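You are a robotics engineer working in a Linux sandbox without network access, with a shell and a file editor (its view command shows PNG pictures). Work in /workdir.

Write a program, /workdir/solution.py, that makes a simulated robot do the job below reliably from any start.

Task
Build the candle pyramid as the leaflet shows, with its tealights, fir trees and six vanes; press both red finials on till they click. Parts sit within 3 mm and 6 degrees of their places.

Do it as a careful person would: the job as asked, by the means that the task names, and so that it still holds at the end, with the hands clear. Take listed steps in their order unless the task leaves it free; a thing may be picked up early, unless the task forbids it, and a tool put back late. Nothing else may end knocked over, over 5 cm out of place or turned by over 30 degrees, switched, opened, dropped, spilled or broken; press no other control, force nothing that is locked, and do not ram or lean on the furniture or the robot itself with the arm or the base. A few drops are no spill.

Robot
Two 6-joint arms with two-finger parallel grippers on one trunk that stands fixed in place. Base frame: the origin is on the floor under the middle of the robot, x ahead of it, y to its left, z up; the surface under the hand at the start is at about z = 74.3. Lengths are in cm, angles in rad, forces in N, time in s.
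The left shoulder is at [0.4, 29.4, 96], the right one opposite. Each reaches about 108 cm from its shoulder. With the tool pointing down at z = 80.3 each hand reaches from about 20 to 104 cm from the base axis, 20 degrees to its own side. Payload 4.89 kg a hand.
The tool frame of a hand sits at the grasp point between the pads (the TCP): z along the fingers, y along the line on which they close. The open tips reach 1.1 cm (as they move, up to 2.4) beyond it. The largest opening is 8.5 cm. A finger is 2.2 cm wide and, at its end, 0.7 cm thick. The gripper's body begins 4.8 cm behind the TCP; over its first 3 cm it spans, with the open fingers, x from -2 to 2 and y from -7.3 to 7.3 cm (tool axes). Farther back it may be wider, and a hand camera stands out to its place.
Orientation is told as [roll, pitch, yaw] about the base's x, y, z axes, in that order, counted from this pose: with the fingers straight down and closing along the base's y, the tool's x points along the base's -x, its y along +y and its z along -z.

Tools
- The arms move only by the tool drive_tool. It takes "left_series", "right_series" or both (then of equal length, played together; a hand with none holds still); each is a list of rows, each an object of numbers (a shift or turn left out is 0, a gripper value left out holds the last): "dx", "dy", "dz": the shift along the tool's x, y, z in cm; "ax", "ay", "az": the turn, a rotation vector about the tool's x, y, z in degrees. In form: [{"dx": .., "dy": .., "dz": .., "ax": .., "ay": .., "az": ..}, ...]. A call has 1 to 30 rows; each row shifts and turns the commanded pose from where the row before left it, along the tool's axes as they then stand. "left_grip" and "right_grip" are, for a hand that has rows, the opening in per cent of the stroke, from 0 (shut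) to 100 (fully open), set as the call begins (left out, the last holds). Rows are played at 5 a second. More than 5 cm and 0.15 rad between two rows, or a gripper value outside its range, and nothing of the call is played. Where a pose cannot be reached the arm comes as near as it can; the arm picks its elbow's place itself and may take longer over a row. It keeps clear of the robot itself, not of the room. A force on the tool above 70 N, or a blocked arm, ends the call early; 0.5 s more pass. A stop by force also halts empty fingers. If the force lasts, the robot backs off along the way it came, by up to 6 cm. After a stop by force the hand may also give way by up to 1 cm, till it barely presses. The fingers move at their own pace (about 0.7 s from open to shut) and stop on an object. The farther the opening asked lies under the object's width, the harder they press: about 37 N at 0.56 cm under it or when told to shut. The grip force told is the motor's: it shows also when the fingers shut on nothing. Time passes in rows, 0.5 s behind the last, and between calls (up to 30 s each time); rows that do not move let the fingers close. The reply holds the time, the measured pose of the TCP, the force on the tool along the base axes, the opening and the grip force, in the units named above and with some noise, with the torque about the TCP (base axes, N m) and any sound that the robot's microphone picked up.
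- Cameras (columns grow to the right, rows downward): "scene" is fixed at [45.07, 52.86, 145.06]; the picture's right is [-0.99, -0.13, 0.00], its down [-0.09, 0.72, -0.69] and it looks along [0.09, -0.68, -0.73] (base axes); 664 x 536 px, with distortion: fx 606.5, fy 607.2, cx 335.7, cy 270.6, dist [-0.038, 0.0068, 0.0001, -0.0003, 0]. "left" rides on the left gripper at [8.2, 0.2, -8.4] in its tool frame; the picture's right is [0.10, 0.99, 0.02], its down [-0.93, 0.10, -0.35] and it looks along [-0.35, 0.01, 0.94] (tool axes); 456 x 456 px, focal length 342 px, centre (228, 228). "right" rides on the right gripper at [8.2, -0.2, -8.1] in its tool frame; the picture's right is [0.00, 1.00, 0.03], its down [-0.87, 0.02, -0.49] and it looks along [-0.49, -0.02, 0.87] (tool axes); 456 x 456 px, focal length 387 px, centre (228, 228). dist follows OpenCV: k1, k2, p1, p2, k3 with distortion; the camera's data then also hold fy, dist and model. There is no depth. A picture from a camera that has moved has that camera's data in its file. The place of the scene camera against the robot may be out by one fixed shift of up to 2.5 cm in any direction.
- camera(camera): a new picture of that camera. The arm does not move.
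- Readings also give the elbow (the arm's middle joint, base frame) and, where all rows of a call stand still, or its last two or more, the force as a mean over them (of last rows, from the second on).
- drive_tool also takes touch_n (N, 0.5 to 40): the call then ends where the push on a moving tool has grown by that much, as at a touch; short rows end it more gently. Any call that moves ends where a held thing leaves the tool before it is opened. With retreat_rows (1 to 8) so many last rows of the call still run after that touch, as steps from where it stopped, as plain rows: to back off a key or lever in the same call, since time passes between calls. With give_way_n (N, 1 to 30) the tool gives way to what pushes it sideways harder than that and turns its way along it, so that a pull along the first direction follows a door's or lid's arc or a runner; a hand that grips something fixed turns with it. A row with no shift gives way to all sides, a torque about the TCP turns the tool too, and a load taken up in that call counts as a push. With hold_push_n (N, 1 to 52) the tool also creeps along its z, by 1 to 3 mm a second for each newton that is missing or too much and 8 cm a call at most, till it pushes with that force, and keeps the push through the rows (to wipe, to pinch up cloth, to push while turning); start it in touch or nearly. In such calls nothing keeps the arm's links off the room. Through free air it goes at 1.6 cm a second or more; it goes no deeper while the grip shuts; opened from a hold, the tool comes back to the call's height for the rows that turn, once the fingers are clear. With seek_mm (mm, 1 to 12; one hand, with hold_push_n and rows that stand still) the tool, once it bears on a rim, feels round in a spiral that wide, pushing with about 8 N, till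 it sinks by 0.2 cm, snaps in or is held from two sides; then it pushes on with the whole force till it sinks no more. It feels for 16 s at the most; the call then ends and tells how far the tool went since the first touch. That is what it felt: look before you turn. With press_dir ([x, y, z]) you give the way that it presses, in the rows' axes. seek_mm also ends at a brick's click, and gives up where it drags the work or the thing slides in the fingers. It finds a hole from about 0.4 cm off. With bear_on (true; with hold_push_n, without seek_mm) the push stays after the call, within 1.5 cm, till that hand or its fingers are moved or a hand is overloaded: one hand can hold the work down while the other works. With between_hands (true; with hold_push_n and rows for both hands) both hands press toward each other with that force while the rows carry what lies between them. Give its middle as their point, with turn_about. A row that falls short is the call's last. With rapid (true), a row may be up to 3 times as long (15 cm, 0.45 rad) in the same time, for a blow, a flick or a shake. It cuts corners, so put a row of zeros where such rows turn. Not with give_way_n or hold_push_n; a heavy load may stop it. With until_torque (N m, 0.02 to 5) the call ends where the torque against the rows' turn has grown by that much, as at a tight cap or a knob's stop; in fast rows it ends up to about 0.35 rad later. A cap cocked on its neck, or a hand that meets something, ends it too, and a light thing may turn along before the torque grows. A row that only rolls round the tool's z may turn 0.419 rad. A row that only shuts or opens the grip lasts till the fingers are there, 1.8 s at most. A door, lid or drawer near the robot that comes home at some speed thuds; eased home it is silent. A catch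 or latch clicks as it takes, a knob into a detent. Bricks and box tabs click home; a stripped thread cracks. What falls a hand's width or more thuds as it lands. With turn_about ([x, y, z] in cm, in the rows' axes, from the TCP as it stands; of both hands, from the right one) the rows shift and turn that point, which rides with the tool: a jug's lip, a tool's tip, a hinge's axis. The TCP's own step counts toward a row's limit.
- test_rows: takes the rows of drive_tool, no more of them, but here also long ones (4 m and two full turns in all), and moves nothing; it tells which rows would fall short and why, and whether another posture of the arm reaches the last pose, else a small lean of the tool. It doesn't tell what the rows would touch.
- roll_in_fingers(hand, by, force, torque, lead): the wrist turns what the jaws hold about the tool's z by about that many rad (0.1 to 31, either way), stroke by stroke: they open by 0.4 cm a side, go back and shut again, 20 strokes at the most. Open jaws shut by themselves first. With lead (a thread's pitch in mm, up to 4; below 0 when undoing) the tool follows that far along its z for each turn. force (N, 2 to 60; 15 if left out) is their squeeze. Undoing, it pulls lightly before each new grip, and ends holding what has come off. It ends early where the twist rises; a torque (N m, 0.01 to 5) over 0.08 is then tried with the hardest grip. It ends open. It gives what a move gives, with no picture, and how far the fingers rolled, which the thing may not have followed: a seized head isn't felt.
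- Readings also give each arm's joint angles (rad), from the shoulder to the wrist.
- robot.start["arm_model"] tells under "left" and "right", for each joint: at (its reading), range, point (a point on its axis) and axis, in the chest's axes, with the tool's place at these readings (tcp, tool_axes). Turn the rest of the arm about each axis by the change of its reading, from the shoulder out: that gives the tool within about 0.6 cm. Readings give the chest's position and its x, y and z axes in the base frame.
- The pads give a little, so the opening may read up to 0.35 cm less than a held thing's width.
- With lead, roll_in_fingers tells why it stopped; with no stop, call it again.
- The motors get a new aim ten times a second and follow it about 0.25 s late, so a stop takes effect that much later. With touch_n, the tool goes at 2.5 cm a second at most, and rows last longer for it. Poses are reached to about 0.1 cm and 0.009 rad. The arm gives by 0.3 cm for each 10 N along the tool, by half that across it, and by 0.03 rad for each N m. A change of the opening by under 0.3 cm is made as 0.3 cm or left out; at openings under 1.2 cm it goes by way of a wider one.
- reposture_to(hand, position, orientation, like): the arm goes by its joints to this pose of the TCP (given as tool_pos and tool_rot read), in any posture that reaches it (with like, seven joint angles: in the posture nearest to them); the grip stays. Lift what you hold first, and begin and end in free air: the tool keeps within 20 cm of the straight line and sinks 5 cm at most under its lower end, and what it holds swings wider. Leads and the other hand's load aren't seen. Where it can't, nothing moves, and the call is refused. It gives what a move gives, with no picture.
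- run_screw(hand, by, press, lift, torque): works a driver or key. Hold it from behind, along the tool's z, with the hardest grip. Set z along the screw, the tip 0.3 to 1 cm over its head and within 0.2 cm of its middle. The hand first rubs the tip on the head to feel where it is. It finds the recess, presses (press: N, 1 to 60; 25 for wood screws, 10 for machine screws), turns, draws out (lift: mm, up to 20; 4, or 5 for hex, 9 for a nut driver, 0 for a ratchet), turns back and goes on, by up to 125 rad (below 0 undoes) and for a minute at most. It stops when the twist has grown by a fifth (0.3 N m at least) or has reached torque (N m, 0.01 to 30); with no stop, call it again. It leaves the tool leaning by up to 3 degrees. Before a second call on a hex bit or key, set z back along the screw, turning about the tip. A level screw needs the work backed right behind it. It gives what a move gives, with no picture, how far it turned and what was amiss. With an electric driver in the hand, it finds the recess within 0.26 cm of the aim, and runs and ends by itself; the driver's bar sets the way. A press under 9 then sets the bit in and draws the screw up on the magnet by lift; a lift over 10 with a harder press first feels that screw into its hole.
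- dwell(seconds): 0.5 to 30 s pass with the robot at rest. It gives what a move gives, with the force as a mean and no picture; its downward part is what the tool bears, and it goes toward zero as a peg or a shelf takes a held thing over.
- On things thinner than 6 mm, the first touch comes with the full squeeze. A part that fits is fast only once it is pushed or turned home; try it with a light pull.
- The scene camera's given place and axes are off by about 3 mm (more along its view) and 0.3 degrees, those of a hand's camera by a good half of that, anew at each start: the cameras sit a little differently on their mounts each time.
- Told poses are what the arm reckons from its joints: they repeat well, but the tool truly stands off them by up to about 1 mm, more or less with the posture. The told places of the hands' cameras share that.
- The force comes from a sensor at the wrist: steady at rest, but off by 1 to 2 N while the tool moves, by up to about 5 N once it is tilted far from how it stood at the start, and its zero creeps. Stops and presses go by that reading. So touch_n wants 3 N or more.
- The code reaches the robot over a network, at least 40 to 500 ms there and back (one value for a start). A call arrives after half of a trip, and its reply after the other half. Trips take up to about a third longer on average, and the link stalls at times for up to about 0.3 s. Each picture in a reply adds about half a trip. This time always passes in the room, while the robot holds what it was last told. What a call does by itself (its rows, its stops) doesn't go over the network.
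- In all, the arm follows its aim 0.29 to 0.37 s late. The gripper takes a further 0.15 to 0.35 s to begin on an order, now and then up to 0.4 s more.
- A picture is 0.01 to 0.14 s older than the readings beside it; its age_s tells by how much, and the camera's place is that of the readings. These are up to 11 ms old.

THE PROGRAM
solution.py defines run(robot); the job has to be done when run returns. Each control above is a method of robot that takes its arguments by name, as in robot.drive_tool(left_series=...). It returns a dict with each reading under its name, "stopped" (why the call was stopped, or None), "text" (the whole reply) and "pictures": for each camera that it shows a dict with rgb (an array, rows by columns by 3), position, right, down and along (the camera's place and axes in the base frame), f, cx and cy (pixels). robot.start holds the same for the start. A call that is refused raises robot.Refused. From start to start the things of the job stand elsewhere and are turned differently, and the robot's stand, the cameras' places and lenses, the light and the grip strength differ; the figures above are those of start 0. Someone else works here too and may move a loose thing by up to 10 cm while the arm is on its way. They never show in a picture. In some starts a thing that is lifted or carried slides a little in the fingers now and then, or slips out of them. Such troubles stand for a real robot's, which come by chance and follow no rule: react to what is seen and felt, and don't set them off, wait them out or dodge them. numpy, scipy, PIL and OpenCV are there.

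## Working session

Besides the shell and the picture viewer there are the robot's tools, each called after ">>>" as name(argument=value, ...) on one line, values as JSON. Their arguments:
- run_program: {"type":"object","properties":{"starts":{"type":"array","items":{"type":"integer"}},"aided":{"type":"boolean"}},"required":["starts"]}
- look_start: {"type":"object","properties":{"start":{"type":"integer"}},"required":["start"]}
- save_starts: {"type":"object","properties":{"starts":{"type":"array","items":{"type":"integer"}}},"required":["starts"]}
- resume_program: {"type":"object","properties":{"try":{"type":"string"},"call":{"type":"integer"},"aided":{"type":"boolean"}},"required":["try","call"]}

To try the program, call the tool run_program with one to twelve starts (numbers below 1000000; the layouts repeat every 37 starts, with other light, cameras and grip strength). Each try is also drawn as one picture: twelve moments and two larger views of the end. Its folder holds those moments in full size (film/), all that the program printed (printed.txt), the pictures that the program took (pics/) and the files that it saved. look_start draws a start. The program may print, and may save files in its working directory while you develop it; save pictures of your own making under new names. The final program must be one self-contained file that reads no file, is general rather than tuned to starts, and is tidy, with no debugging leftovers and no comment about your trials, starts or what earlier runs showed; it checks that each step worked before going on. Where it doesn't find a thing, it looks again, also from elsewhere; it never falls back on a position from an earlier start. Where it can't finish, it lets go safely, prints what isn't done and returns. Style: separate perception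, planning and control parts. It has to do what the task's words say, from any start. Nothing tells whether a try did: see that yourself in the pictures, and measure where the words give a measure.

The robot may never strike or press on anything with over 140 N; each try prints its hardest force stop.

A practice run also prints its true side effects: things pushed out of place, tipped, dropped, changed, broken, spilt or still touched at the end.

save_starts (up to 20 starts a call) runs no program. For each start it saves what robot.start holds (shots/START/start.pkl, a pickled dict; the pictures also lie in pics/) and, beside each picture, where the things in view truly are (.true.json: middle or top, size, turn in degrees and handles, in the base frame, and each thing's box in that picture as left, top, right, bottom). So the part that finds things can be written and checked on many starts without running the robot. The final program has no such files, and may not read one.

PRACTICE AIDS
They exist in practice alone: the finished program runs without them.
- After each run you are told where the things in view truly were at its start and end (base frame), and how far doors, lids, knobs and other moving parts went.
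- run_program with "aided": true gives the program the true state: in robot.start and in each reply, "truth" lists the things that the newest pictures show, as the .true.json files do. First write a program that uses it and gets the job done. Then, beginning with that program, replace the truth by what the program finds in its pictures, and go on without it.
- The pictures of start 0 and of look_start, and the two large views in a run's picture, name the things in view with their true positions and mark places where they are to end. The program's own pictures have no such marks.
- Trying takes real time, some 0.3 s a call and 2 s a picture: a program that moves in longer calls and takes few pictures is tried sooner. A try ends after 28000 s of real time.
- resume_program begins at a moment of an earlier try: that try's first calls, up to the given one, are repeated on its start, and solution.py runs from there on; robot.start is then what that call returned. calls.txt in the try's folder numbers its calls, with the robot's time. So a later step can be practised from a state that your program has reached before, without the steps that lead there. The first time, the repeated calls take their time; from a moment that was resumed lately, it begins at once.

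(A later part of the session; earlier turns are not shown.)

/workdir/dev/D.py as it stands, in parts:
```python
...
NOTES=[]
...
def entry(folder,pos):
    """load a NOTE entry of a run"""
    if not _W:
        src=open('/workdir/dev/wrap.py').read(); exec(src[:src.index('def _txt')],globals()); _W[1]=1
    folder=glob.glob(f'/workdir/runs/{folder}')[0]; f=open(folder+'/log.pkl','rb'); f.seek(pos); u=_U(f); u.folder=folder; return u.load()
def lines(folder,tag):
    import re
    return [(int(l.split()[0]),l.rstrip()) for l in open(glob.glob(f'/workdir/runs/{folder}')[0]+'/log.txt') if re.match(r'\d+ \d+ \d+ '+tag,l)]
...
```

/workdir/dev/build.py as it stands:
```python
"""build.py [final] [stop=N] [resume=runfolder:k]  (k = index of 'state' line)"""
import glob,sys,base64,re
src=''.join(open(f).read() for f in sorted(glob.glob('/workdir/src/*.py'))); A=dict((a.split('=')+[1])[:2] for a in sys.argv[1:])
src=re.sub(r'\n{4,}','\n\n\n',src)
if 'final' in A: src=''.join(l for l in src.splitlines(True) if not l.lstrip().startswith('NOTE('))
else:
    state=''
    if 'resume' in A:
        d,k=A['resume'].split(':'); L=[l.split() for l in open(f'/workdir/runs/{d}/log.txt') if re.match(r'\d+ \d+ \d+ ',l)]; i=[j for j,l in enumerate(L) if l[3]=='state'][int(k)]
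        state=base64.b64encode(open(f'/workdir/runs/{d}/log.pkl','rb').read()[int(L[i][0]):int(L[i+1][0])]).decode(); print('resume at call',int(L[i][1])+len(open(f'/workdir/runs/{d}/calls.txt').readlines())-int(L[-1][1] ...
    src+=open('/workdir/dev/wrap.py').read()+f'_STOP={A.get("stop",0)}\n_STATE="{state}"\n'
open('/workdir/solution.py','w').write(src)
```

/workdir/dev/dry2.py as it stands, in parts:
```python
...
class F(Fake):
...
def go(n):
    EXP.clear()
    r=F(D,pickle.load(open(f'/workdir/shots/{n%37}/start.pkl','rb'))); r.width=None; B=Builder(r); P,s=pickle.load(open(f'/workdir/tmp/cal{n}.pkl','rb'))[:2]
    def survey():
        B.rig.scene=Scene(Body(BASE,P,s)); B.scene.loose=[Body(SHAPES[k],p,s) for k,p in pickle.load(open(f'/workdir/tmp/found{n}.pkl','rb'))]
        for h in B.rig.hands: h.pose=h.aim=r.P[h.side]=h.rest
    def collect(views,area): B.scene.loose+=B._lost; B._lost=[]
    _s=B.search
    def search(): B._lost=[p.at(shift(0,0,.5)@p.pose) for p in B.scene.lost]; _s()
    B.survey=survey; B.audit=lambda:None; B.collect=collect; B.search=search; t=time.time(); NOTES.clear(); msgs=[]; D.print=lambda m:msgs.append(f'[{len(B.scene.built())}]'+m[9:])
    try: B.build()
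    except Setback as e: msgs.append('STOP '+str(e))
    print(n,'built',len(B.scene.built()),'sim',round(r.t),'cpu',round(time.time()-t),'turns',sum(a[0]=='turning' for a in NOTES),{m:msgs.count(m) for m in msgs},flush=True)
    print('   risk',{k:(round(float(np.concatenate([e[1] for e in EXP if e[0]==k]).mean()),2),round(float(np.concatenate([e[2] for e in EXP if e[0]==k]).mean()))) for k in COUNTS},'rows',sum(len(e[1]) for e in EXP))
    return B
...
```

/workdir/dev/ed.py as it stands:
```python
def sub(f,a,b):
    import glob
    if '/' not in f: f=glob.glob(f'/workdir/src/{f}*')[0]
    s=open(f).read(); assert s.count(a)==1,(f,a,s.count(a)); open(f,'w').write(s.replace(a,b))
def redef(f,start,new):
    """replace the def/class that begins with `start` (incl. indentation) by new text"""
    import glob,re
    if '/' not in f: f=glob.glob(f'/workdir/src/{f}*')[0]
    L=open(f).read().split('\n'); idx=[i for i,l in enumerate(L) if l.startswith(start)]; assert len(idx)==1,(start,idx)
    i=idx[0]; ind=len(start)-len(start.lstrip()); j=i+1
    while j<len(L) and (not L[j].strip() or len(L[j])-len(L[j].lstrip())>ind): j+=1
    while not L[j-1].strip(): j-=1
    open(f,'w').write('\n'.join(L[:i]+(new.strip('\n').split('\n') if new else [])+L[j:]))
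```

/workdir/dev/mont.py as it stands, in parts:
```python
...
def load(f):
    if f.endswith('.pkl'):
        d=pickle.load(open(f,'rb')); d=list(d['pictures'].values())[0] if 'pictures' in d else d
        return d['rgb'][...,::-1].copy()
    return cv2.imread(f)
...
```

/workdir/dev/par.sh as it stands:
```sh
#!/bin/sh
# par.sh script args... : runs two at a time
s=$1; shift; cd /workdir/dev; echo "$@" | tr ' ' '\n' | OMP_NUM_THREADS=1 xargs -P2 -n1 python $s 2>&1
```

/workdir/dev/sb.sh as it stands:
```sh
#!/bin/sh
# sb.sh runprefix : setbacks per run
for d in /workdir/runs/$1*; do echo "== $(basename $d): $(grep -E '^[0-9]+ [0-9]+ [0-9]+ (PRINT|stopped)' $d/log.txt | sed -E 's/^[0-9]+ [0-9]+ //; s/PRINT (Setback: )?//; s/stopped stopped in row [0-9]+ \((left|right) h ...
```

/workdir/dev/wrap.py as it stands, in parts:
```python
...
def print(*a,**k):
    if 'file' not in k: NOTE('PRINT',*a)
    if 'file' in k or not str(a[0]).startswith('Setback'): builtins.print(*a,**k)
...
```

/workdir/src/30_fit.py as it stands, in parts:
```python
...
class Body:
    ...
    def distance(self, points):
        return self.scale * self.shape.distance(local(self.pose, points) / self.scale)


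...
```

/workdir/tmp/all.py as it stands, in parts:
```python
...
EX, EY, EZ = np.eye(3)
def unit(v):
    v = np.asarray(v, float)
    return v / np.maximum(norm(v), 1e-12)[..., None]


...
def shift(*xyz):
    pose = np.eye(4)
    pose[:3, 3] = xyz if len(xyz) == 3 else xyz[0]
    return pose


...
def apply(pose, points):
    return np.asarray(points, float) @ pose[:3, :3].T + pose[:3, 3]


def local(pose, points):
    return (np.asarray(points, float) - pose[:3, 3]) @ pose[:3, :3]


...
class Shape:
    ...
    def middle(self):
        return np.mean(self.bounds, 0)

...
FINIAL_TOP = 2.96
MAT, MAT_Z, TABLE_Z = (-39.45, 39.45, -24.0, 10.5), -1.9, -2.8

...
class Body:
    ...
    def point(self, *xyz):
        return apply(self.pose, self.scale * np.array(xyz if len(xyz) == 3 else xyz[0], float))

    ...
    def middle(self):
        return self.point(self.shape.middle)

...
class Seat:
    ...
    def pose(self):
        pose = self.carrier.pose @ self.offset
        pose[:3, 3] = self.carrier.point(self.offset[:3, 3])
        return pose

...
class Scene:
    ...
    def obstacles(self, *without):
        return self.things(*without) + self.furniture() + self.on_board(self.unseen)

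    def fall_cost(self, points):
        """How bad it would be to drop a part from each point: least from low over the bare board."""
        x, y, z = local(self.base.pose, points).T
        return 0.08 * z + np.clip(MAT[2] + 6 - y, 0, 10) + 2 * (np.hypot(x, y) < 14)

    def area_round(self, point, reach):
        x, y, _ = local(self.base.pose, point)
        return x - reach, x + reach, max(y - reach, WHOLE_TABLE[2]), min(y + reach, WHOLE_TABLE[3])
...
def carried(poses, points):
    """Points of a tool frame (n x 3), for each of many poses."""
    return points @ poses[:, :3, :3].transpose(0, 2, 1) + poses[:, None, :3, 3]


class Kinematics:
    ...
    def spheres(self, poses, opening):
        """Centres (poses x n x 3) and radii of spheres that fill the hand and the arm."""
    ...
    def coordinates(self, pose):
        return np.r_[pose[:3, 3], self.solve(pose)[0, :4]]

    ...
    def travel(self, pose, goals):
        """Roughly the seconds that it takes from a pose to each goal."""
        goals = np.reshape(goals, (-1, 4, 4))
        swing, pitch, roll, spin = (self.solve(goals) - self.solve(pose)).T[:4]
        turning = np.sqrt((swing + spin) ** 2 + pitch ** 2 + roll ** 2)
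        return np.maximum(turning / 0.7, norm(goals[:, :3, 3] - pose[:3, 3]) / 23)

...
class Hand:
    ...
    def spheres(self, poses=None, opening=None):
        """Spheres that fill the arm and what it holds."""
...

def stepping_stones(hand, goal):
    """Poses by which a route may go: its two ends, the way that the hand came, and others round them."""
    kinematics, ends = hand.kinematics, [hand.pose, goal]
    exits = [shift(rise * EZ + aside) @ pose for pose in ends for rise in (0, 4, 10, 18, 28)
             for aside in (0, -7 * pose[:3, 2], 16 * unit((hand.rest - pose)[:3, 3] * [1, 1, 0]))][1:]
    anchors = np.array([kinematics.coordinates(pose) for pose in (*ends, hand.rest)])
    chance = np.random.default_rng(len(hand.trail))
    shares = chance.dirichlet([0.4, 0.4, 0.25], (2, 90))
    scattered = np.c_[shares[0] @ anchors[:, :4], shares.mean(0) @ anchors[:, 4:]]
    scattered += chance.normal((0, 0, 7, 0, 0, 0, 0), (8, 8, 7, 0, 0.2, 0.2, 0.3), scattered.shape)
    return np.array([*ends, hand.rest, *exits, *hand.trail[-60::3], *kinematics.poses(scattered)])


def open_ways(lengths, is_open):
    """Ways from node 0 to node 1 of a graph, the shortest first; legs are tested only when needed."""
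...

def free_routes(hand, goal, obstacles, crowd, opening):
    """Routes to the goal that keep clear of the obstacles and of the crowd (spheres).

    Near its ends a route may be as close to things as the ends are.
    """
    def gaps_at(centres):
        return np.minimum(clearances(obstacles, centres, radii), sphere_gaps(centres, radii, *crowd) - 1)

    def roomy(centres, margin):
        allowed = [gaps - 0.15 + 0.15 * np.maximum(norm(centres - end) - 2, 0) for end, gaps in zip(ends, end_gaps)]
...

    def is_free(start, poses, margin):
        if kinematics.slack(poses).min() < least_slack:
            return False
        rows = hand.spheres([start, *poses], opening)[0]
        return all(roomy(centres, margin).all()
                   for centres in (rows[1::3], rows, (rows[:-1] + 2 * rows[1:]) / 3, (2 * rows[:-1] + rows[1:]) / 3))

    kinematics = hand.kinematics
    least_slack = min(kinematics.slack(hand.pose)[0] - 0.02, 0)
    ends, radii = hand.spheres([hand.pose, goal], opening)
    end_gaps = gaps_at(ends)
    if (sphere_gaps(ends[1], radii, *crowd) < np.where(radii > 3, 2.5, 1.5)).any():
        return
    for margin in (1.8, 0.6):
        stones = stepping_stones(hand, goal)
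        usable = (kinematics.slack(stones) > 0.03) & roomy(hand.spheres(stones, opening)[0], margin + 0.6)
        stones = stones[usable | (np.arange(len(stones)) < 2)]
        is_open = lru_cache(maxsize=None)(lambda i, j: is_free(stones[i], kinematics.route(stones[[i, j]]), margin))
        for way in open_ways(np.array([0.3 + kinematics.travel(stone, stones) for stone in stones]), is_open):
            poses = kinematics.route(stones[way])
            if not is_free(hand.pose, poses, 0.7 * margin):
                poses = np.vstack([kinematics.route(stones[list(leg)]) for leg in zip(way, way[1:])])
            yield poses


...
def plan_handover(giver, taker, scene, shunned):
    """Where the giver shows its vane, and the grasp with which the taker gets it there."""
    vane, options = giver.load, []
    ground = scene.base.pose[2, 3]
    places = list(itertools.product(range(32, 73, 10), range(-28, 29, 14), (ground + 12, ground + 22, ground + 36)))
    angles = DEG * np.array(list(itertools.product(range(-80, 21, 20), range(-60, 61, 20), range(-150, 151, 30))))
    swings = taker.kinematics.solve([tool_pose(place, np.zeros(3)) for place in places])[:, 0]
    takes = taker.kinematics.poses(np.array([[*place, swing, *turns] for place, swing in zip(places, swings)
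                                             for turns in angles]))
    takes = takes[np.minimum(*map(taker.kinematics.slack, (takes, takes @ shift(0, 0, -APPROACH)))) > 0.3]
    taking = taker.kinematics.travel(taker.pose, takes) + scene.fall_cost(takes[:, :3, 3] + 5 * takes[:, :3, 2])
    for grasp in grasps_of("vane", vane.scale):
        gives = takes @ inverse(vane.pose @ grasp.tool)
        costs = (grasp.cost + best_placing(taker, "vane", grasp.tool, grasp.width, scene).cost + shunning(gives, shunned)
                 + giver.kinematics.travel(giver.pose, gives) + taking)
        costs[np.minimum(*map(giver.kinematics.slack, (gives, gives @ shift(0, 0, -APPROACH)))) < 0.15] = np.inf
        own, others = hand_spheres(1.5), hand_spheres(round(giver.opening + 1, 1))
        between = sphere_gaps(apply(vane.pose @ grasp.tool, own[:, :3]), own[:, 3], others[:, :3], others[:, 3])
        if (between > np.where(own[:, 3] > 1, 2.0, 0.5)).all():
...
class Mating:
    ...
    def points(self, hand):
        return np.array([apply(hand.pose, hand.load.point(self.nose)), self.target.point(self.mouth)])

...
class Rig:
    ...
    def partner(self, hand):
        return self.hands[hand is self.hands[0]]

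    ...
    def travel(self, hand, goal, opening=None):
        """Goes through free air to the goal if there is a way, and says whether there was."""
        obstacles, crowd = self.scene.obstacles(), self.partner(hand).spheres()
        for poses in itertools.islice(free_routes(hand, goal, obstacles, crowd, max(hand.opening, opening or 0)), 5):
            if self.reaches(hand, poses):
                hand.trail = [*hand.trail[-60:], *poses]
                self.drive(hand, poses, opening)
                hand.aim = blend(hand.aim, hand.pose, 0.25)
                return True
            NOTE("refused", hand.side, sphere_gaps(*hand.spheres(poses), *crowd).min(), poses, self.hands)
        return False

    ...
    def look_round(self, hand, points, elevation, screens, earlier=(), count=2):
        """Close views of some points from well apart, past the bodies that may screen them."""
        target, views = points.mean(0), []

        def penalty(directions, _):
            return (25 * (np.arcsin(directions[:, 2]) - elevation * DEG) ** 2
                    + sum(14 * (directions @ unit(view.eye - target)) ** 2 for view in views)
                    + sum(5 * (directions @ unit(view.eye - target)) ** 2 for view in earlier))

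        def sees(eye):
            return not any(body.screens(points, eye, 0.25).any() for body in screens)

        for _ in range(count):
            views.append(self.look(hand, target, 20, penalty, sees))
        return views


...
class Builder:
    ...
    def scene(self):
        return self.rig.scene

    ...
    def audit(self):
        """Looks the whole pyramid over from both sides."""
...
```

```bash
cd /workdir/dev && cat > e.py <<'EOF'
from ed import *
redef('45','    def fall_cost(','''
    def fall_cost(self, points):
        """How bad it would be to drop a part from each point: least from low down and far from the table's edge."""
        x, y, z = np.moveaxis(local(self.base.pose, points), -1, 0)
        scatter = 3 + 0.25 * np.maximum(z, 0)
        return 0.08 * z + 16 * np.exp(-np.maximum(y - TABLE_EDGE, 0) / scatter) + 1.0 * (np.hypot(x, y) < 12)
''')
sub('20','MAT, MAT_Z, TABLE_Z = (-39.45, 39.45, -24.0, 10.5), -1.9, -2.8','MAT, MAT_Z, TABLE_Z, TABLE_EDGE = (-39.45, 39.45, -24.0, 10.5), -1.9, -2.8, -28')
redef('55','def stepping_stones(','''
def stepping_stones(hand, goal, scene):
    """Poses by which a route may go: its two ends, the way that the hand came, and others round them."""
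    kinematics, ends = hand.kinematics, [hand.pose, goal]
    inward = scene.base.pose[:3, 1]
    exits = [shift(rise * EZ + aside) @ pose for pose in ends for rise in (0, 4, 10, 18, 28)
             for aside in (0, -7 * pose[:3, 2], 9 * inward, 16 * unit((hand.rest - pose)[:3, 3] * [1, 1, 0]))][1:]
    anchors = np.array([kinematics.coordinates(pose) for pose in (*ends, hand.rest)])
    chance = np.random.default_rng(len(hand.trail))
    shares = chance.dirichlet([0.4, 0.4, 0.25], (2, 200 if hand.load else 90))
    scattered = np.c_[shares[0] @ anchors[:, :4], shares.mean(0) @ anchors[:, 4:]]
    scattered += chance.normal((0, 0, 7, 0, 0, 0, 0), (8, 8, 7, 0, 0.2, 0.2, 0.3), scattered.shape)
    over_board = local(scene.base.pose, scattered[90:, :3])
    over_board[:, 1:] = chance.uniform((-17, 4), (-2, 22), (len(over_board), 2))
    scattered[90:, :3] = apply(scene.base.pose, over_board)
    return np.array([*ends, hand.rest, *exits, *hand.trail[-60::3], *kinematics.poses(scattered)])


def leg_costs(hand, stones, scene):
    """The seconds from each stone to each other; with a load they count more where a fall would be bad."""
    seconds = np.array([0.3 + hand.kinematics.travel(stone, stones) for stone in stones])
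    if hand.load:
        places = carried(stones, hand.load.middle[None])
        seconds *= 1 + np.mean([scene.fall_cost(k * places + (1 - k) * places[:, 0]) for k in (0.15, 0.5, 0.85)], 0)
    return seconds
''')
sub('55','''def free_routes(hand, goal, obstacles, crowd, opening):
    """Routes to the goal that keep clear of the obstacles and of the crowd (spheres).''','''def free_routes(hand, goal, scene, crowd, opening):
    """Routes to the goal that keep clear of the scene and of the crowd (spheres).''')
sub('55','''    kinematics = hand.kinematics
    least_slack''','''    kinematics, obstacles = hand.kinematics, scene.obstacles()
    least_slack''')
sub('55','stepping_stones(hand, goal)\n','stepping_stones(hand, goal, scene)\n')
sub('55','open_ways(np.array([0.3 + kinematics.travel(stone, stones) for stone in stones]), is_open)','open_ways(leg_costs(hand, stones, scene), is_open)')
sub('70','''        obstacles, crowd = self.scene.obstacles(), self.partner(hand).spheres()
        for poses in itertools.islice(free_routes(hand, goal, obstacles, crowd,''','''        crowd = self.partner(hand).spheres()
        for poses in itertools.islice(free_routes(hand, goal, self.scene, crowd,''')
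sub('60','''    ground = scene.base.pose[2, 3]
    places = list(itertools.product(range(32, 73, 10), range(-28, 29, 14), (ground + 12, ground + 22, ground + 36)))
''','''    places = scene.base.point(np.array(list(itertools.product((-30, -20, 0, 20, 30), (-27, -20, -13, -5), (8, 14, 22, 36)))))
''')
sub('60','+ scene.fall_cost(takes','+ 1.5 * scene.fall_cost(takes')
EOF
python e.py; ./par.sh dry2.py 17 8 2 5
```

```text
17 built 20 sim 1003 cpu 89 turns 4 {}
   risk {'tealight': (0.01, 3), 'turntable': (0.01, 11), 'tree': (0.01, 6), 'post': (0.0, 9), 'crossbar': (0.1, 9), 'finial': (0.08, 7), 'hub': (0.01, 11), 'vane': (0.04, 8)} rows 559
8 built 20 sim 1020 cpu 121 turns 2 {'[17]no free way for the right arm.': 1}
   risk {'tealight': (0.11, 3), 'turntable': (0.01, 12), 'tree': (0.0, 6), 'post': (0.0, 10), 'crossbar': (0.1, 10), 'finial': (0.04, 7), 'hub': (0.01, 12), 'vane': (0.04, 9)} rows 642
2 built 20 sim 1004 cpu 114 turns 4 {}
   risk {'tealight': (0.07, 3), 'turntable': (0.01, 12), 'tree': (0.01, 6), 'post': (0.0, 10), 'crossbar': (0.16, 9), 'finial': (0.04, 6), 'hub': (0.01, 11), 'vane': (0.03, 9)} rows 643
5 built 20 sim 971 cpu 105 turns 1 {}
   risk {'tealight': (0.07, 3), 'turntable': (0.01, 13), 'tree': (0.01, 6), 'post': (0.0, 10), 'crossbar': (0.13, 10), 'finial': (0.05, 7), 'hub': (0.02, 14), 'vane': (0.04, 10)} rows 546
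```

```bash
cd /workdir/dev && sed -i 's/ B.audit=lambda:None;//' dry2.py && cat > t.py <<'EOF'
from D import *
import D, traceback
from fake import Fake
import dry2
R='021_start8'
B=entry(R,lines(R,'state')[-1][0])[1]; r=dry2.F(D,pickle.load(open(f'/workdir/shots/8/start.pkl','rb'))); r.width=None; B.rig.robot=r
for h in B.rig.hands: r.P[h.side]=h.aim=h.pose
try: B.audit(); print('ok')
except Setback: print(traceback.format_exc()[-900:])
EOF
OMP_NUM_THREADS=1 python t.py;  cat > t.py <<'EOF'
import dry2,traceback
from D import *
B=dry2.go(8)
try: B.audit(); print('ok')
except Setback: print(traceback.format_exc()[-1200:]); print([a for a in NOTES if a[0]=='placed'][-1])
EOF
OMP_NUM_THREADS=1 python t.py
```

```text
ok
8 built 20 sim 1054 cpu 122 turns 2 {'[17]no free way for the right arm.': 1}
   risk {'tealight': (0.11, 3), 'turntable': (0.01, 12), 'tree': (0.0, 6), 'post': (0.0, 10), 'crossbar': (0.1, 10), 'finial': (0.04, 7), 'hub': (0.01, 12), 'vane': (0.04, 9)} rows 642
ok
```

```bash
cd /workdir/dev && cat > e.py <<'EOF'
from ed import *
sub('70','''        target, views = points.mean(0), []
''','''        target, views = points.mean(0), []
        screens = [body for body in screens if body.distance(points).min() > 0.3]
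''')
EOF
python e.py; grep -n "def screens" -A12 ../src/30_fit.py; cd ..; python dev/build.py; python -c "import solution"
```

```text
124:    def screens(self, points, eye, grow, parent=np.eye(4)):
125-        """Which of the points the body, grown by so much, hides from the eye."""
126-        points, eye = (local(parent @ self.pose, each) / self.scale for each in (points, eye))
127-        near = norm(cross(unit(points - eye), self.shape.middle - eye)) < self.shape.radius + grow
128-        if near.any():
129-            near[near] = self.shape.blocks(points[near], eye, grow)
130-        return near
131-
132-    def hides(self, points, view, grow=0.08):
133-        return self.screens(points, view.eye, grow, self.parent(view))
134-
135-    def headroom(self, points):
136-        """For the base plate: how far points are above the ground."""
```

>>> run_program(starts=[6,7,11,16])

```text
start 6: the program ran to its end; ended at 1690 s after 916 calls; force stops 0; side effects: none; picture: runs/023_start6/film.png
truly, at the start (base frame, cm): red tealight middle [45.1, 15.7, 74.7], turned 31.0 degrees; red tealight middle [44.7, 6.3, 74.7], turned -96.0 degrees; red tealight middle [35.9, -2.2, 74.7], turned -83.0 degrees; red tealight middle [46.2, -4.5, 74.7], turned -162.0 degrees; turntable with spindle middle [61.6, 25.0, 84.0], turned -86.0 degrees; green fir tree middle [45.0, 22.6, 76.9], turned -160.0 degrees; green fir tree middle [51.0, 25.2, 76.9], turned 121.0 degrees; green fir tree middle [54.0, 40.3, 76.9], turned 7.0 degrees; turned post middle [61.0, 33.6, 81.7], turned 180.0 degrees; turned post middle [60.6, 39.3, 81.7], turned -86.0 degrees; brown crossbar middle [38.3, 1.5, 75.2], turned -80.0 degrees; slotted vane hub middle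 [65.3, -14.9, 75.8], turned -86.0 degrees; wooden vane middle [42.0, -18.7, 74.9], turned -47.0 degrees; wooden vane middle [37.9, -31.3, 74.2], turned -57.0 degrees; wooden vane middle [48.7, -20.8, 75.3], turned -83.0 degrees; wooden vane middle [45.7, -35.9, 74.3], turned -81.0 degrees
truly, at the end (base frame, cm): red tealight middle [64.4, -1.2, 76.6], turned 25.0 degrees; red tealight middle [53.9, 9.8, 76.6], turned -30.0 degrees; red tealight middle [54.8, -2.0, 76.6], turned -47.0 degrees; red tealight middle [63.7, 10.5, 76.6], turned -161.0 degrees; turntable with spindle middle [59.2, 4.3, 84.8], turned -158.0 degrees; green fir tree middle [57.5, 2.3, 79.6], turned -172.0 degrees; green fir tree middle [61.8, 3.9, 79.6], turned 4.0 degrees; green fir tree middle [58.2, 6.8, 79.6], turned -95.0 degrees; turned post middle [58.6, 13.8, 82.1], turned 144.0 degrees; turned post middle [59.8, -5.2, 82.1], turned -118.0 degrees; brown crossbar middle [59.2, 4.3, 88.2], turned -86.0 degrees; slotted vane hub middle [59.2, 4.3, 94.5], turned 150.0 degrees; wooden vane middle [54.1, 1.3, 94.1], turned -150.0 degrees; wooden vane middle [54.1, 7.3, 94.1], turned 150.0 degrees; wooden vane middle [59.2, 10.2, 94.1], turned 90.0 degrees; wooden vane middle [59.3, -1.6, 94.1], turned -90.0 degrees
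The pyramid is built.

start 7: the program ran to its end; ended at 1678 s after 947 calls; force stops 0; side effects: none; picture: runs/023_start7/film.png
truly, at the start (base frame, cm): red tealight middle [62.5, 5.1, 75.2], turned -62.0 degrees; red tealight middle [64.6, -1.9, 75.2], turned 175.0 degrees; red tealight middle [65.2, -7.9, 75.2], turned -148.0 degrees; red tealight middle [66.8, -13.9, 75.2], turned -65.0 degrees; turntable with spindle middle [76.8, 18.9, 84.9], turned -77.0 degrees; green fir tree middle [62.9, 11.7, 77.6], turned -79.0 degrees; green fir tree middle [71.5, 13.2, 77.6], turned 151.0 degrees; green fir tree middle [69.0, 33.8, 77.6], turned 14.0 degrees; turned post middle [74.7, 27.6, 82.5], turned -107.0 degrees; turned post middle [73.4, 33.4, 82.5], turned 85.0 degrees; brown crossbar middle [58.9, -5.7, 75.8], turned 104.0 degrees; slotted vane hub middle [89.9, -30.0, 76.4], turned 120.0 degrees; wooden vane middle [63.6, -27.7, 76.2], turned -77.0 degrees; wooden vane middle [61.7, -40.2, 74.8], turned -50.0 degrees; wooden vane middle [71.2, -25.9, 76.2], turned -77.0 degrees; wooden vane middle [75.3, -35.0, 75.5], turned 116.0 degrees
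truly, at the end (base frame, cm): red tealight middle [81.4, 4.2, 77.2], turned -29.0 degrees; red tealight middle [74.3, -10.0, 77.2], turned 135.0 degrees; red tealight middle [84.1, -7.7, 77.2], turned -176.0 degrees; red tealight middle [71.4, 1.9, 77.2], turned -17.0 degrees; turntable with spindle middle [77.8, -2.9, 85.8], turned -108.0 degrees; green fir tree middle [78.4, -5.7, 80.4], turned -19.0 degrees; green fir tree middle [79.9, -1.1, 80.4], turned 46.0 degrees; green fir tree middle [75.2, -2.0, 80.4], turned -20.0 degrees; turned post middle [80.1, -12.6, 83.0], turned -142.0 degrees; turned post middle [75.5, 6.8, 83.0], turned 62.0 degrees; brown crossbar middle [77.8, -3.0, 89.3], turned 103.0 degrees; slotted vane hub middle [77.8, -2.9, 95.9], turned -94.0 degrees; wooden vane middle [78.3, 3.3, 95.5], turned 86.0 degrees; wooden vane middle [72.7, 0.5, 95.5], turned 146.0 degrees; wooden vane middle [82.9, -6.4, 95.5], turned -34.0 degrees; wooden vane middle [77.4, -9.1, 95.5], turned -94.0 degrees
The pyramid is built.

start 11: the program ran to its end; ended at 1610 s after 977 calls; force stops 0; side effects: none; picture: runs/023_start11/film.png
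truly, at the start (base frame, cm): red tealight middle [63.4, 25.4, 75.3], turned -91.0 degrees; red tealight middle [65.1, 8.6, 75.3], turned 91.0 degrees; red tealight middle [58.3, 21.6, 75.3], turned 178.0 degrees; red tealight middle [52.4, 4.0, 74.4], turned -117.0 degrees; turntable with spindle middle [79.7, 26.0, 84.4], turned -85.0 degrees; green fir tree middle [72.7, 26.8, 77.5], turned -170.0 degrees; green fir tree middle [66.3, 20.2, 77.5], turned -46.0 degrees; green fir tree middle [84.5, 45.7, 76.7], turned -41.0 degrees; turned post middle [78.9, 34.4, 82.2], turned -85.0 degrees; turned post middle [78.4, 40.1, 82.2], turned -71.0 degrees; brown crossbar middle [59.3, 5.2, 75.8], turned 98.0 degrees; slotted vane hub middle [84.4, -13.4, 76.4], turned -85.0 degrees; wooden vane middle [59.2, -17.0, 75.8], turned 51.0 degrees; wooden vane middle [63.7, -27.2, 75.7], turned 93.0 degrees; wooden vane middle [68.8, -15.3, 76.2], turned -85.0 degrees; wooden vane middle [69.9, -27.1, 76.2], turned -85.0 degrees
truly, at the end (base frame, cm): red tealight middle [83.2, 0.1, 77.2], turned -111.0 degrees; red tealight middle [82.0, 11.7, 77.2], turned 115.0 degrees; red tealight middle [73.6, -0.8, 77.2], turned 167.0 degrees; red tealight middle [72.5, 10.8, 77.2], turned -106.0 degrees; turntable with spindle middle [77.8, 5.4, 85.3], turned -121.0 degrees; green fir tree middle [80.1, 6.6, 80.1], turned 76.0 degrees; green fir tree middle [77.7, 2.7, 80.1], turned -28.0 degrees; green fir tree middle [75.6, 6.7, 80.1], turned -33.0 degrees; turned post middle [76.9, 14.8, 82.6], turned -110.0 degrees; turned post middle [78.7, -3.9, 82.6], turned -102.0 degrees; brown crossbar middle [77.8, 5.4, 88.6], turned 95.0 degrees; slotted vane hub middle [77.8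, 5.4, 94.8], turned 45.0 degrees; wooden vane middle [82.0, 9.5, 94.4], turned 45.0 degrees; wooden vane middle [73.7, 1.3, 94.5], turned -135.0 degrees; wooden vane middle [72.2, 6.9, 94.5], turned 165.0 degrees; wooden vane middle [76.3, 11.1, 94.5], turned 105.0 degrees
The pyramid is built.

start 16: the program ran to its end; ended at 2081 s after 1083 calls; force stops 0; side effects: none; picture: runs/023_start16/film.png
truly, at the start (base frame, cm): red tealight middle [41.1, 7.3, 74.8], turned 38.0 degrees; red tealight middle [45.0, -3.0, 74.8], turned 28.0 degrees; red tealight middle [45.4, -10.5, 74.8], turned 16.0 degrees; red tealight middle [43.2, -17.4, 74.8], turned 27.0 degrees; turntable with spindle middle [57.4, 14.1, 83.8], turned -81.0 degrees; green fir tree middle [49.1, 13.6, 77.0], turned 9.0 degrees; green fir tree middle [43.9, 15.7, 77.0], turned 101.0 degrees; green fir tree middle [37.2, 20.6, 77.0], turned -50.0 degrees; turned post middle [56.1, 22.4, 81.6], turned -81.0 degrees; turned post middle [55.2, 27.9, 81.6], turned -81.0 degrees; brown crossbar middle [37.6, -9.2, 75.3], turned -81.0 degrees; slotted vane hub middle [64.3, -24.4, 75.9], turned -81.0 degrees; wooden vane middle [41.8, -28.4, 75.7], turned -81.0 degrees; wooden vane middle [43.6, -39.9, 75.7], turned -81.0 degrees; wooden vane middle [49.0, -27.3, 75.7], turned -81.0 degrees; wooden vane middle [51.2, -50.7, 74.5], turned 114.0 degrees
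truly, at the end (base frame, cm): red tealight middle [52.9, -12.8, 76.7], turned 9.0 degrees; red tealight middle [51.2, -1.3, 76.7], turned 96.0 degrees; red tealight middle [62.3, -11.2, 76.7], turned -17.0 degrees; red tealight middle [60.6, 0.2, 76.7], turned 68.0 degrees; turntable with spindle middle [56.8, -6.3, 84.7], turned -168.0 degrees; green fir tree middle [54.8, -8.1, 79.6], turned 29.0 degrees; green fir tree middle [56.2, -3.8, 79.6], turned -1.0 degrees; green fir tree middle [59.3, -7.2, 79.6], turned 73.0 degrees; turned post middle [55.4, 3.0, 82.1], turned -110.0 degrees; turned post middle [58.2, -15.5, 82.1], turned -115.0 degrees; brown crossbar middle [56.8, -6.2, 88.0], turned -81.0 degrees; slotted vane hub middle [56.8, -6.3, 94.1], turned 95.0 degrees; wooden vane middle [61.6, -3.0, 93.7], turned 35.0 degrees; wooden vane middle [62.0, -8.8, 93.7], turned -25.0 degrees; wooden vane middle [56.4, -0.5, 93.7], turned 95.0 degrees; wooden vane middle [52.1, -9.6, 93.8], turned -145.0 degrees
The pyramid is built.
```

```bash
cd /workdir; dev/sb.sh 023 14
```

```text
== 023_start11: 418 : the held thing left the tool 1.48 0.00|418 a tree slipped out of the fingers.|920 a vane is not where it was.|1393 the fingers met something.|1610 The pyramid is built.|
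== 023_start16: 1112 : the held thing left the tool 0.00 64.00|1112 a vane slipped out of the fingers.|1143 a vane is no longer where it was.|1842 : the held thing left the tool 0.00 72.50|1842 a vane slipped out of the fingers.|1897 : the held thing left the tool 0.00 72.20|1897 a vane slipped out of the fingers.|2081 The pyramid is built.|
== 023_start6: 243 : the held thing left the tool 3.60 1.60|249 : the held thing left the tool 3.57 7.00|985 a vane is not where it was.|1690 The pyramid is built.|
== 023_start7: 1670 The pyramid is built.|
```

>>> run_program(starts=[21,22,23,26,27,28,29,32])

```text
start 21: the program ran to its end; ended at 1752 s after 999 calls; force stops 0; side effects: none; picture: runs/024_start21/film.png
truly, at the start (base frame, cm): red tealight middle [40.7, 20.4, 76.4], turned 177.0 degrees; red tealight middle [43.3, 13.0, 76.4], turned -26.0 degrees; red tealight middle [35.5, 24.0, 76.4], turned -2.0 degrees; red tealight middle [40.1, 0.5, 76.4], turned -44.0 degrees; turntable with spindle middle [58.6, 29.3, 85.4], turned -90.0 degrees; green fir tree middle [49.4, 30.0, 78.5], turned 53.0 degrees; green fir tree middle [48.7, 35.1, 78.5], turned 41.0 degrees; green fir tree middle [50.7, 50.1, 77.7], turned 36.0 degrees; turned post middle [58.6, 37.7, 83.2], turned -90.0 degrees; turned post middle [58.6, 43.3, 83.2], turned 12.0 degrees; brown crossbar middle [35.5, 9.1, 76.9], turned 90.0 degrees; slotted vane hub middle [61.4, -18.0, 77.5], turned 7.0 degrees; wooden vane middle [36.4, -33.0, 75.6], turned -66.0 degrees; wooden vane middle [37.2, -22.6, 76.6], turned -32.0 degrees; wooden vane middle [44.1, -10.5, 77.2], turned -90.0 degrees; wooden vane middle [44.2, -22.2, 77.2], turned -90.0 degrees
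truly, at the end (base frame, cm): red tealight middle [59.8, 3.4, 78.2], turned 171.0 degrees; red tealight middle [59.7, 15.0, 78.2], turned 5.0 degrees; red tealight middle [50.2, 3.3, 78.2], turned -5.0 degrees; red tealight middle [50.2, 15.0, 78.2], turned -12.0 degrees; turntable with spindle middle [55.0, 9.1, 86.3], turned -140.0 degrees; green fir tree middle [57.6, 9.6, 81.2], turned -47.0 degrees; green fir tree middle [54.1, 6.7, 81.2], turned 6.0 degrees; green fir tree middle [53.3, 11.1, 81.2], turned -71.0 degrees; turned post middle [55.0, 18.5, 83.6], turned -133.0 degrees; turned post middle [55.0, -0.1, 83.6], turned -40.0 degrees; brown crossbar middle [55.0, 9.2, 89.6], turned 90.0 degrees; slotted vane hub middle [55.0, 9.1, 95.7], turned -58.0 degrees; wooden vane middle [52.3, 4.0, 95.3], turned -118.0 degrees; wooden vane middle [49.2, 8.9, 95.3], turned -178.0 degrees; wooden vane middle [57.7, 14.3, 95.3], turned 62.0 degrees; wooden vane middle [58.1, 4.3, 95.3], turned -58.0 degrees
The pyramid is built.

start 22: the program ran to its end; ended at 1696 s after 913 calls; force stops 0; side effects: none; picture: runs/024_start22/film.png
truly, at the start (base frame, cm): red tealight middle [58.4, 14.1, 76.5], turned -23.0 degrees; red tealight middle [58.0, 8.0, 76.5], turned -64.0 degrees; red tealight middle [59.0, 2.2, 76.5], turned 83.0 degrees; red tealight middle [45.6, 3.6, 75.6], turned -168.0 degrees; turntable with spindle middle [75.6, 23.0, 85.6], turned -92.0 degrees; green fir tree middle [61.7, 26.2, 78.7], turned -28.0 degrees; green fir tree middle [65.0, 18.8, 78.7], turned 138.0 degrees; green fir tree middle [63.7, 38.0, 78.7], turned -12.0 degrees; turned post middle [77.6, 28.9, 83.3], turned -139.0 degrees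; turned post middle [76.1, 37.1, 83.3], turned -72.0 degrees; brown crossbar middle [52.8, 5.5, 77.0], turned 87.0 degrees; slotted vane hub middle [74.4, -22.9, 77.6], turned 21.0 degrees; wooden vane middle [45.6, -28.6, 75.8], turned -93.0 degrees; wooden vane middle [53.8, -16.5, 77.0], turned -120.0 degrees; wooden vane middle [59.3, -16.4, 77.4], turned -92.0 degrees; wooden vane middle [58.6, -26.6, 76.6], turned -3.0 degrees
truly, at the end (base frame, cm): red tealight middle [75.6, -3.1, 78.4], turned -36.0 degrees; red tealight middle [76.0, 8.5, 78.4], turned -32.0 degrees; red tealight middle [66.5, 8.9, 78.4], turned 144.0 degrees; red tealight middle [66.1, -2.7, 78.4], turned -177.0 degrees; turntable with spindle middle [71.1, 2.9, 86.4], turned -90.0 degrees; green fir tree middle [72.4, 5.2, 81.3], turned -128.0 degrees; green fir tree middle [72.4, 0.6, 81.3], turned 159.0 degrees; turned post middle [71.4, 12.3, 83.8], turned -176.0 degrees; turned post middle [70.7, -6.5, 83.8], turned -110.0 degrees; brown crossbar middle [71.1, 2.8, 89.8], turned 88.0 degrees; slotted vane hub middle [71.1, 2.9, 95.9], turned -135.0 degrees; wooden vane middle [72.7, -2.7, 95.6], turned -75.0 degrees; wooden vane middle [65.5, 4.4, 95.6], turned 165.0 degrees; wooden vane middle [75.3, 7.0, 95.6], turned 45.0 degrees; wooden vane middle [76.7, 1.3, 95.6], turned -15.0 degrees; wooden vane middle [69.7, 8.5, 95.6], turned 105.0 degrees
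The pyramid is built.

start 23: the program ran to its end; ended at 1584 s after 951 calls; force stops 0; side effects: none; picture: runs/024_start23/film.png
truly, at the start (base frame, cm): red tealight middle [61.5, 18.5, 76.0], turned 117.0 degrees; red tealight middle [63.1, 12.0, 76.0], turned 27.0 degrees; red tealight middle [52.4, -4.6, 75.1], turned 43.0 degrees; red tealight middle [63.4, -4.5, 76.0], turned -106.0 degrees; turntable with spindle middle [77.6, 28.6, 84.9], turned -83.0 degrees; green fir tree middle [60.7, 25.7, 78.1], turned 168.0 degrees; green fir tree middle [70.6, 25.6, 78.1], turned 10.0 degrees; green fir tree middle [59.4, 40.5, 78.1], turned -69.0 degrees; turned post middle [76.6, 36.8, 82.7], turned -128.0 degrees; turned post middle [75.9, 42.4, 82.7], turned -83.0 degrees; brown crossbar middle [56.3, 6.9, 76.5], turned 97.0 degrees; slotted vane hub middle [83.2, -10.0, 77.1], turned -83.0 degrees; wooden vane middle [56.2, -34.3, 75.2], turned -100.0 degrees; wooden vane middle [63.9, -31.7, 75.4], turned 88.0 degrees; wooden vane middle [67.9, -12.3, 76.8], turned -83.0 degrees; wooden vane middle [69.3, -23.8, 76.8], turned -83.0 degrees
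truly, at the end (base frame, cm): red tealight middle [81.7, 3.2, 77.8], turned 122.0 degrees; red tealight middle [80.3, 14.6, 77.8], turned 46.0 degrees; red tealight middle [72.4, 2.1, 77.8], turned 38.0 degrees; red tealight middle [71.0, 13.5, 77.8], turned -78.0 degrees; turntable with spindle middle [76.4, 8.3, 85.8], turned -48.0 degrees; green fir tree middle [75.9, 10.8, 80.7], turned 111.0 degrees; green fir tree middle [78.8, 7.4, 80.7], turned 120.0 degrees; green fir tree middle [74.4, 6.6, 80.7], turned -55.0 degrees; turned post middle [75.2, 17.6, 83.2], turned -164.0 degrees; turned post middle [77.5, -0.9, 83.2], turned -119.0 degrees; brown crossbar middle [76.3, 8.3, 89.1], turned 97.0 degrees; slotted vane hub middle [76.4, 8.2, 95.1], turned 123.0 degrees; wooden vane middle [73.2, 13.0, 94.8], turned 123.0 degrees; wooden vane middle [82.1, 8.6, 94.8], turned 3.0 degrees; wooden vane middle [73.8, 3.1, 94.8], turned -117.0 degrees; wooden vane middle [79.5, 3.5, 94.8], turned -57.0 degrees
The pyramid is built.

start 26: the program ran to its end; ended at 598 s after 284 calls; force stops 0; side effects: py light0 broken; py light1 broken; py light3 broken; picture: runs/024_start26/film.png
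truly, at the start (base frame, cm): red tealight middle [50.6, 6.1, 75.1], turned 88.0 degrees; red tealight middle [52.4, -1.6, 75.1], turned -25.0 degrees; red tealight middle [50.8, -7.4, 75.1], turned -98.0 degrees; red tealight middle [50.8, -14.6, 75.1], turned -9.0 degrees; turntable with spindle middle [70.1, 13.2, 84.4], turned -97.0 degrees; green fir tree middle [56.8, 10.2, 77.4], turned 170.0 degrees; green fir tree middle [59.2, 13.7, 77.4], turned -166.0 degrees; green fir tree middle [65.8, 28.4, 77.4], turned -112.0 degrees; turned post middle [68.6, 22.6, 82.0], turned -30.0 degrees; turned post middle [70.5, 29.9, 82.0], turned 50.0 degrees; brown crossbar middle [44.1, -7.3, 75.7], turned -92.0 degrees; slotted vane hub middle [68.4, -36.9, 76.3], turned -64.0 degrees; wooden vane middle [39.6, -23.1, 74.9], turned -13.0 degrees; wooden vane middle [44.2, -46.7, 74.3], turned -43.0 degrees; wooden vane middle [53.1, -26.3, 75.6], turned -112.0 degrees; wooden vane middle [47.0, -35.6, 75.2], turned -41.0 degrees
truly, at the end (base frame, cm): red tealight middle [50.7, 6.1, 75.1], turned 88.0 degrees; red tealight middle [52.4, -1.6, 75.1], turned -26.0 degrees; red tealight middle [48.8, -9.7, 75.1], turned -98.0 degrees; red tealight middle [50.7, -14.6, 75.1], turned -10.0 degrees; turntable with spindle middle [70.1, 13.2, 84.4], turned -97.0 degrees; green fir tree middle [56.8, 10.2, 77.4], turned 170.0 degrees; green fir tree middle [59.2, 13.7, 77.4], turned -166.0 degrees; green fir tree middle [65.8, 28.4, 77.4], turned -112.0 degrees; turned post middle [68.6, 22.6, 82.0], turned -30.0 degrees; turned post middle [70.5, 29.9, 82.0], turned 50.0 degrees; brown crossbar middle [44.1, -7.3, 75.7], turned -92.0 degrees; slotted vane hub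 middle [68.4, -36.9, 76.3], turned -64.0 degrees; wooden vane middle [39.6, -23.1, 74.9], turned -13.0 degrees; wooden vane middle [44.2, -46.7, 74.3], turned -42.0 degrees; wooden vane middle [53.1, -26.3, 75.6], turned -112.0 degrees; wooden vane middle [47.0, -35.6, 75.1], turned -41.0 degrees
Stopped: a tealight is no longer where it was. Not done: 4 x tealight, 1 x turntable, 3 x tree, 2 x post, 1 x crossbar, 2 x finial, 1 x hub, 6 x vane.

start 27: the program ran to its end; ended at 1434 s after 845 calls; force stops 0; side effects: none; picture: runs/024_start27/film.png
truly, at the start (base frame, cm): red tealight middle [35.6, 8.6, 74.8], turned 66.0 degrees; red tealight middle [34.3, 16.2, 74.8], turned -59.0 degrees; red tealight middle [22.9, -7.5, 74.4], turned -88.0 degrees; red tealight middle [24.1, 9.9, 74.4], turned -160.0 degrees; turntable with spindle middle [53.8, 17.2, 84.2], turned -93.0 degrees; green fir tree middle [36.7, -0.7, 77.1], turned -35.0 degrees; green fir tree middle [34.5, 21.0, 77.1], turned -37.0 degrees; green fir tree middle [60.7, 34.5, 77.1], turned 157.0 degrees; turned post middle [54.3, 25.9, 81.9], turned -71.0 degrees; turned post middle [54.6, 31.7, 81.9], turned 146.0 degrees; brown crossbar middle [29.8, -3.1, 75.3], turned 89.0 degrees; slotted vane hub middle [54.6, -32.9, 75.9], turned 102.0 degrees; wooden vane middle [24.6, -28.1, 74.3], turned 26.0 degrees; wooden vane middle [25.6, -41.0, 74.5], turned -163.0 degrees; wooden vane middle [36.5, -23.2, 75.7], turned -93.0 degrees; wooden vane middle [35.8, -35.4, 75.7], turned -93.0 degrees
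truly, at the end (base frame, cm): red tealight middle [53.5, -9.8, 76.7], turned 53.0 degrees; red tealight middle [54.1, 2.3, 76.7], turned -24.0 degrees; red tealight middle [44.2, 2.8, 76.7], turned -117.0 degrees; red tealight middle [43.6, -9.3, 76.7], turned -144.0 degrees; turntable with spindle middle [48.9, -3.5, 85.1], turned -145.0 degrees; green fir tree middle [47.7, -5.9, 79.8], turned 21.0 degrees; green fir tree middle [51.6, -3.3, 79.8], turned 76.0 degrees; green fir tree middle [47.3, -1.3, 79.8], turned -178.0 degrees; turned post middle [49.4, 6.2, 82.3], turned -103.0 degrees; turned post middle [48.3, -13.1, 82.3], turned 91.0 degrees; brown crossbar middle [48.8, -3.5, 88.5], turned -93.0 degrees; slotted vane hub middle [48.9, -3.5, 94.9], turned 2.0 degrees; wooden vane middle [51.7, 1.8, 94.3], turned 62.0 degrees; wooden vane middle [25.6, -41.1, 74.5], turned -163.0 degrees; wooden vane middle [46.1, -8.8, 94.7], turned -118.0 degrees; wooden vane middle [45.7, 1.6, 94.5], turned 122.0 degrees
Stopped: no way to take up a vane. Not done: 1 x vane.

start 28: the program ran to its end; ended at 1606 s after 965 calls; force stops 0; side effects: none; picture: runs/024_start28/film.png
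truly, at the start (base frame, cm): red tealight middle [46.0, -8.3, 75.1], turned 39.0 degrees; red tealight middle [43.4, -14.2, 75.1], turned 117.0 degrees; red tealight middle [34.9, -4.1, 74.7], turned 172.0 degrees; red tealight middle [43.9, -27.0, 75.1], turned -63.0 degrees; turntable with spindle middle [64.6, 1.4, 84.2], turned -99.0 degrees; green fir tree middle [49.8, -0.2, 77.3], turned -109.0 degrees; green fir tree middle [58.6, 5.7, 77.3], turned -23.0 degrees; green fir tree middle [66.4, 22.3, 76.5], turned 36.0 degrees; turned post middle [65.9, 9.7, 82.0], turned -99.0 degrees; turned post middle [66.8, 15.3, 82.0], turned -99.0 degrees; brown crossbar middle [38.5, -16.6, 75.6], turned 88.0 degrees; slotted vane hub middle [60.2, -47.0, 76.2], turned -62.0 degrees; wooden vane middle [37.6, -39.4, 75.0], turned 84.0 degrees; wooden vane middle [29.6, -50.4, 74.7], turned 165.0 degrees; wooden vane middle [43.9, -35.8, 76.0], turned -99.0 degrees; wooden vane middle [38.2, -54.4, 74.8], turned -103.0 degrees
truly, at the end (base frame, cm): red tealight middle [52.2, -23.1, 77.0], turned -3.0 degrees; red tealight middle [61.7, -24.4, 77.0], turned 93.0 degrees; red tealight middle [54.0, -11.5, 77.0], turned -145.0 degrees; red tealight middle [63.4, -13.0, 77.0], turned -75.0 degrees; turntable with spindle middle [57.9, -18.4, 85.1], turned -94.0 degrees; green fir tree middle [58.9, -20.6, 79.9], turned -44.0 degrees; green fir tree middle [59.3, -16.1, 80.0], turned -101.0 degrees; green fir tree middle [55.2, -18.0, 80.0], turned 16.0 degrees; turned post middle [59.1, -9.1, 83.7], turned -136.0 degrees; turned post middle [56.5, -27.6, 82.5], turned -130.0 degrees; brown crossbar middle [58.0, -18.7, 89.0], turned 82.0 degrees; slotted vane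 hub middle [58.0, -18.8, 94.6], turned -8.0 degrees; wooden vane middle [37.6, -39.4, 75.0], turned 84.0 degrees; wooden vane middle [29.5, -50.4, 74.7], turned 165.0 degrees; wooden vane middle [61.6, -14.2, 94.1], turned 52.0 degrees; wooden vane middle [38.1, -54.4, 74.8], turned -103.0 degrees
Stopped: no place to hand the vane over. Not done: 5 x vane.

start 29: the program ran to its end; ended at 1613 s after 971 calls; force stops 0; side effects: none; picture: runs/024_start29/film.png
truly, at the start (base frame, cm): red tealight middle [68.3, 10.0, 75.7], turned -57.0 degrees; red tealight middle [69.5, 3.0, 75.7], turned -89.0 degrees; red tealight middle [54.8, 7.9, 74.9], turned -109.0 degrees; red tealight middle [71.6, -4.6, 75.7], turned 132.0 degrees; turntable with spindle middle [81.4, 22.8, 84.8], turned -78.0 degrees; green fir tree middle [66.3, 20.2, 77.9], turned 172.0 degrees; green fir tree middle [69.0, 16.3, 77.9], turned -24.0 degrees; green fir tree middle [63.3, 25.7, 77.9], turned -40.0 degrees; turned post middle [79.7, 31.1, 82.5], turned -167.0 degrees; turned post middle [78.6, 36.5, 82.5], turned -78.0 degrees; brown crossbar middle [63.6, 0.0, 76.2], turned -77.0 degrees; slotted vane hub middle [90.3, -15.4, 76.8], turned -78.0 degrees; wooden vane middle [66.0, -30.6, 75.1], turned -41.0 degrees; wooden vane middle [70.7, -41.3, 75.1], turned -179.0 degrees; wooden vane middle [75.1, -19.0, 76.6], turned -78.0 degrees; wooden vane middle [79.2, -33.1, 76.0], turned 157.0 degrees
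truly, at the end (base frame, cm): red tealight middle [85.3, 9.0, 77.6], turned -20.0 degrees; red tealight middle [87.7, -2.2, 77.6], turned -106.0 degrees; red tealight middle [78.3, -4.3, 77.6], turned -103.0 degrees; red tealight middle [76.0, 7.1, 77.6], turned 89.0 degrees; turntable with spindle middle [81.9, 2.4, 85.6], turned -136.0 degrees; green fir tree middle [84.4, 3.0, 80.5], turned 24.0 degrees; green fir tree middle [81.1, -0.1, 80.5], turned -7.0 degrees; green fir tree middle [80.1, 4.3, 80.5], turned -99.0 degrees; turned post middle [83.7, -6.7, 83.0], turned 173.0 degrees; turned post middle [79.9, 11.6, 83.0], turned -96.0 degrees; brown crossbar middle [81.8, 2.4, 88.9], turned 102.0 degrees; slotted vane hub middle [81.9, 2.4, 95.0], turned 97.0 degrees; wooden vane middle [81.2, 8.2, 94.7], turned 97.0 degrees; wooden vane middle [82.6, -3.3, 94.7], turned -83.0 degrees; wooden vane middle [77.2, -1.0, 94.7], turned -143.0 degrees; wooden vane middle [76.6, 4.7, 94.7], turned 157.0 degrees
The pyramid is built.

start 32: the program ran to its end; ended at 1644 s after 981 calls; force stops 0; side effects: none; picture: runs/024_start32/film.png
truly, at the start (base frame, cm): red tealight middle [53.1, 11.0, 76.3], turned 177.0 degrees; red tealight middle [50.9, -1.4, 76.3], turned 6.0 degrees; red tealight middle [39.7, 9.7, 75.9], turned -107.0 degrees; red tealight middle [48.7, -8.9, 76.3], turned 123.0 degrees; turntable with spindle middle [70.9, 14.7, 85.9], turned -99.0 degrees; green fir tree middle [62.0, 15.9, 78.6], turned -122.0 degrees; green fir tree middle [61.6, 10.7, 78.6], turned 43.0 degrees; green fir tree middle [76.8, 26.2, 78.6], turned -58.0 degrees; turned post middle [69.7, 23.1, 83.4], turned 70.0 degrees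; turned post middle [71.0, 30.9, 83.4], turned -69.0 degrees; brown crossbar middle [44.5, -2.8, 76.8], turned 81.0 degrees; slotted vane hub middle [65.4, -26.9, 77.5], turned -99.0 degrees; wooden vane middle [37.6, -25.1, 76.0], turned -10.0 degrees; wooden vane middle [48.9, -46.9, 76.0], turned -124.0 degrees; wooden vane middle [47.5, -27.9, 76.8], turned 152.0 degrees; wooden vane middle [40.1, -44.0, 75.8], turned -3.0 degrees
truly, at the end (base frame, cm): red tealight middle [67.7, -12.8, 78.3], turned 167.0 degrees; red tealight middle [57.6, -11.3, 78.3], turned -42.0 degrees; red tealight middle [59.6, 1.0, 78.3], turned -142.0 degrees; red tealight middle [69.7, -0.6, 78.3], turned 122.0 degrees; turntable with spindle middle [63.7, -5.9, 86.8], turned -49.0 degrees; green fir tree middle [61.6, -7.7, 81.4], turned -70.0 degrees; green fir tree middle [66.3, -6.9, 81.4], turned 179.0 degrees; green fir tree middle [63.2, -3.2, 81.4], turned 138.0 degrees; turned post middle [65.2, 3.9, 84.0], turned 32.0 degrees; brown crossbar middle [63.7, -5.9, 90.4], turned 81.0 degrees; slotted vane hub middle [63.7, -5.9, 96.9], turned 106.0 degrees; wooden vane middle [68.0, -1.5, 96.5], turned 45.0 degrees; wooden vane middle [57.7, -4.3, 96.5], turned 166.0 degrees; wooden vane middle [65.3, -11.9, 96.6], turned -74.0 degrees; wooden vane middle [62.0, 0.1, 96.5], turned 106.0 degrees; wooden vane middle [59.3, -10.3, 96.5], turned -135.0 degrees
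The pyramid is built.
```

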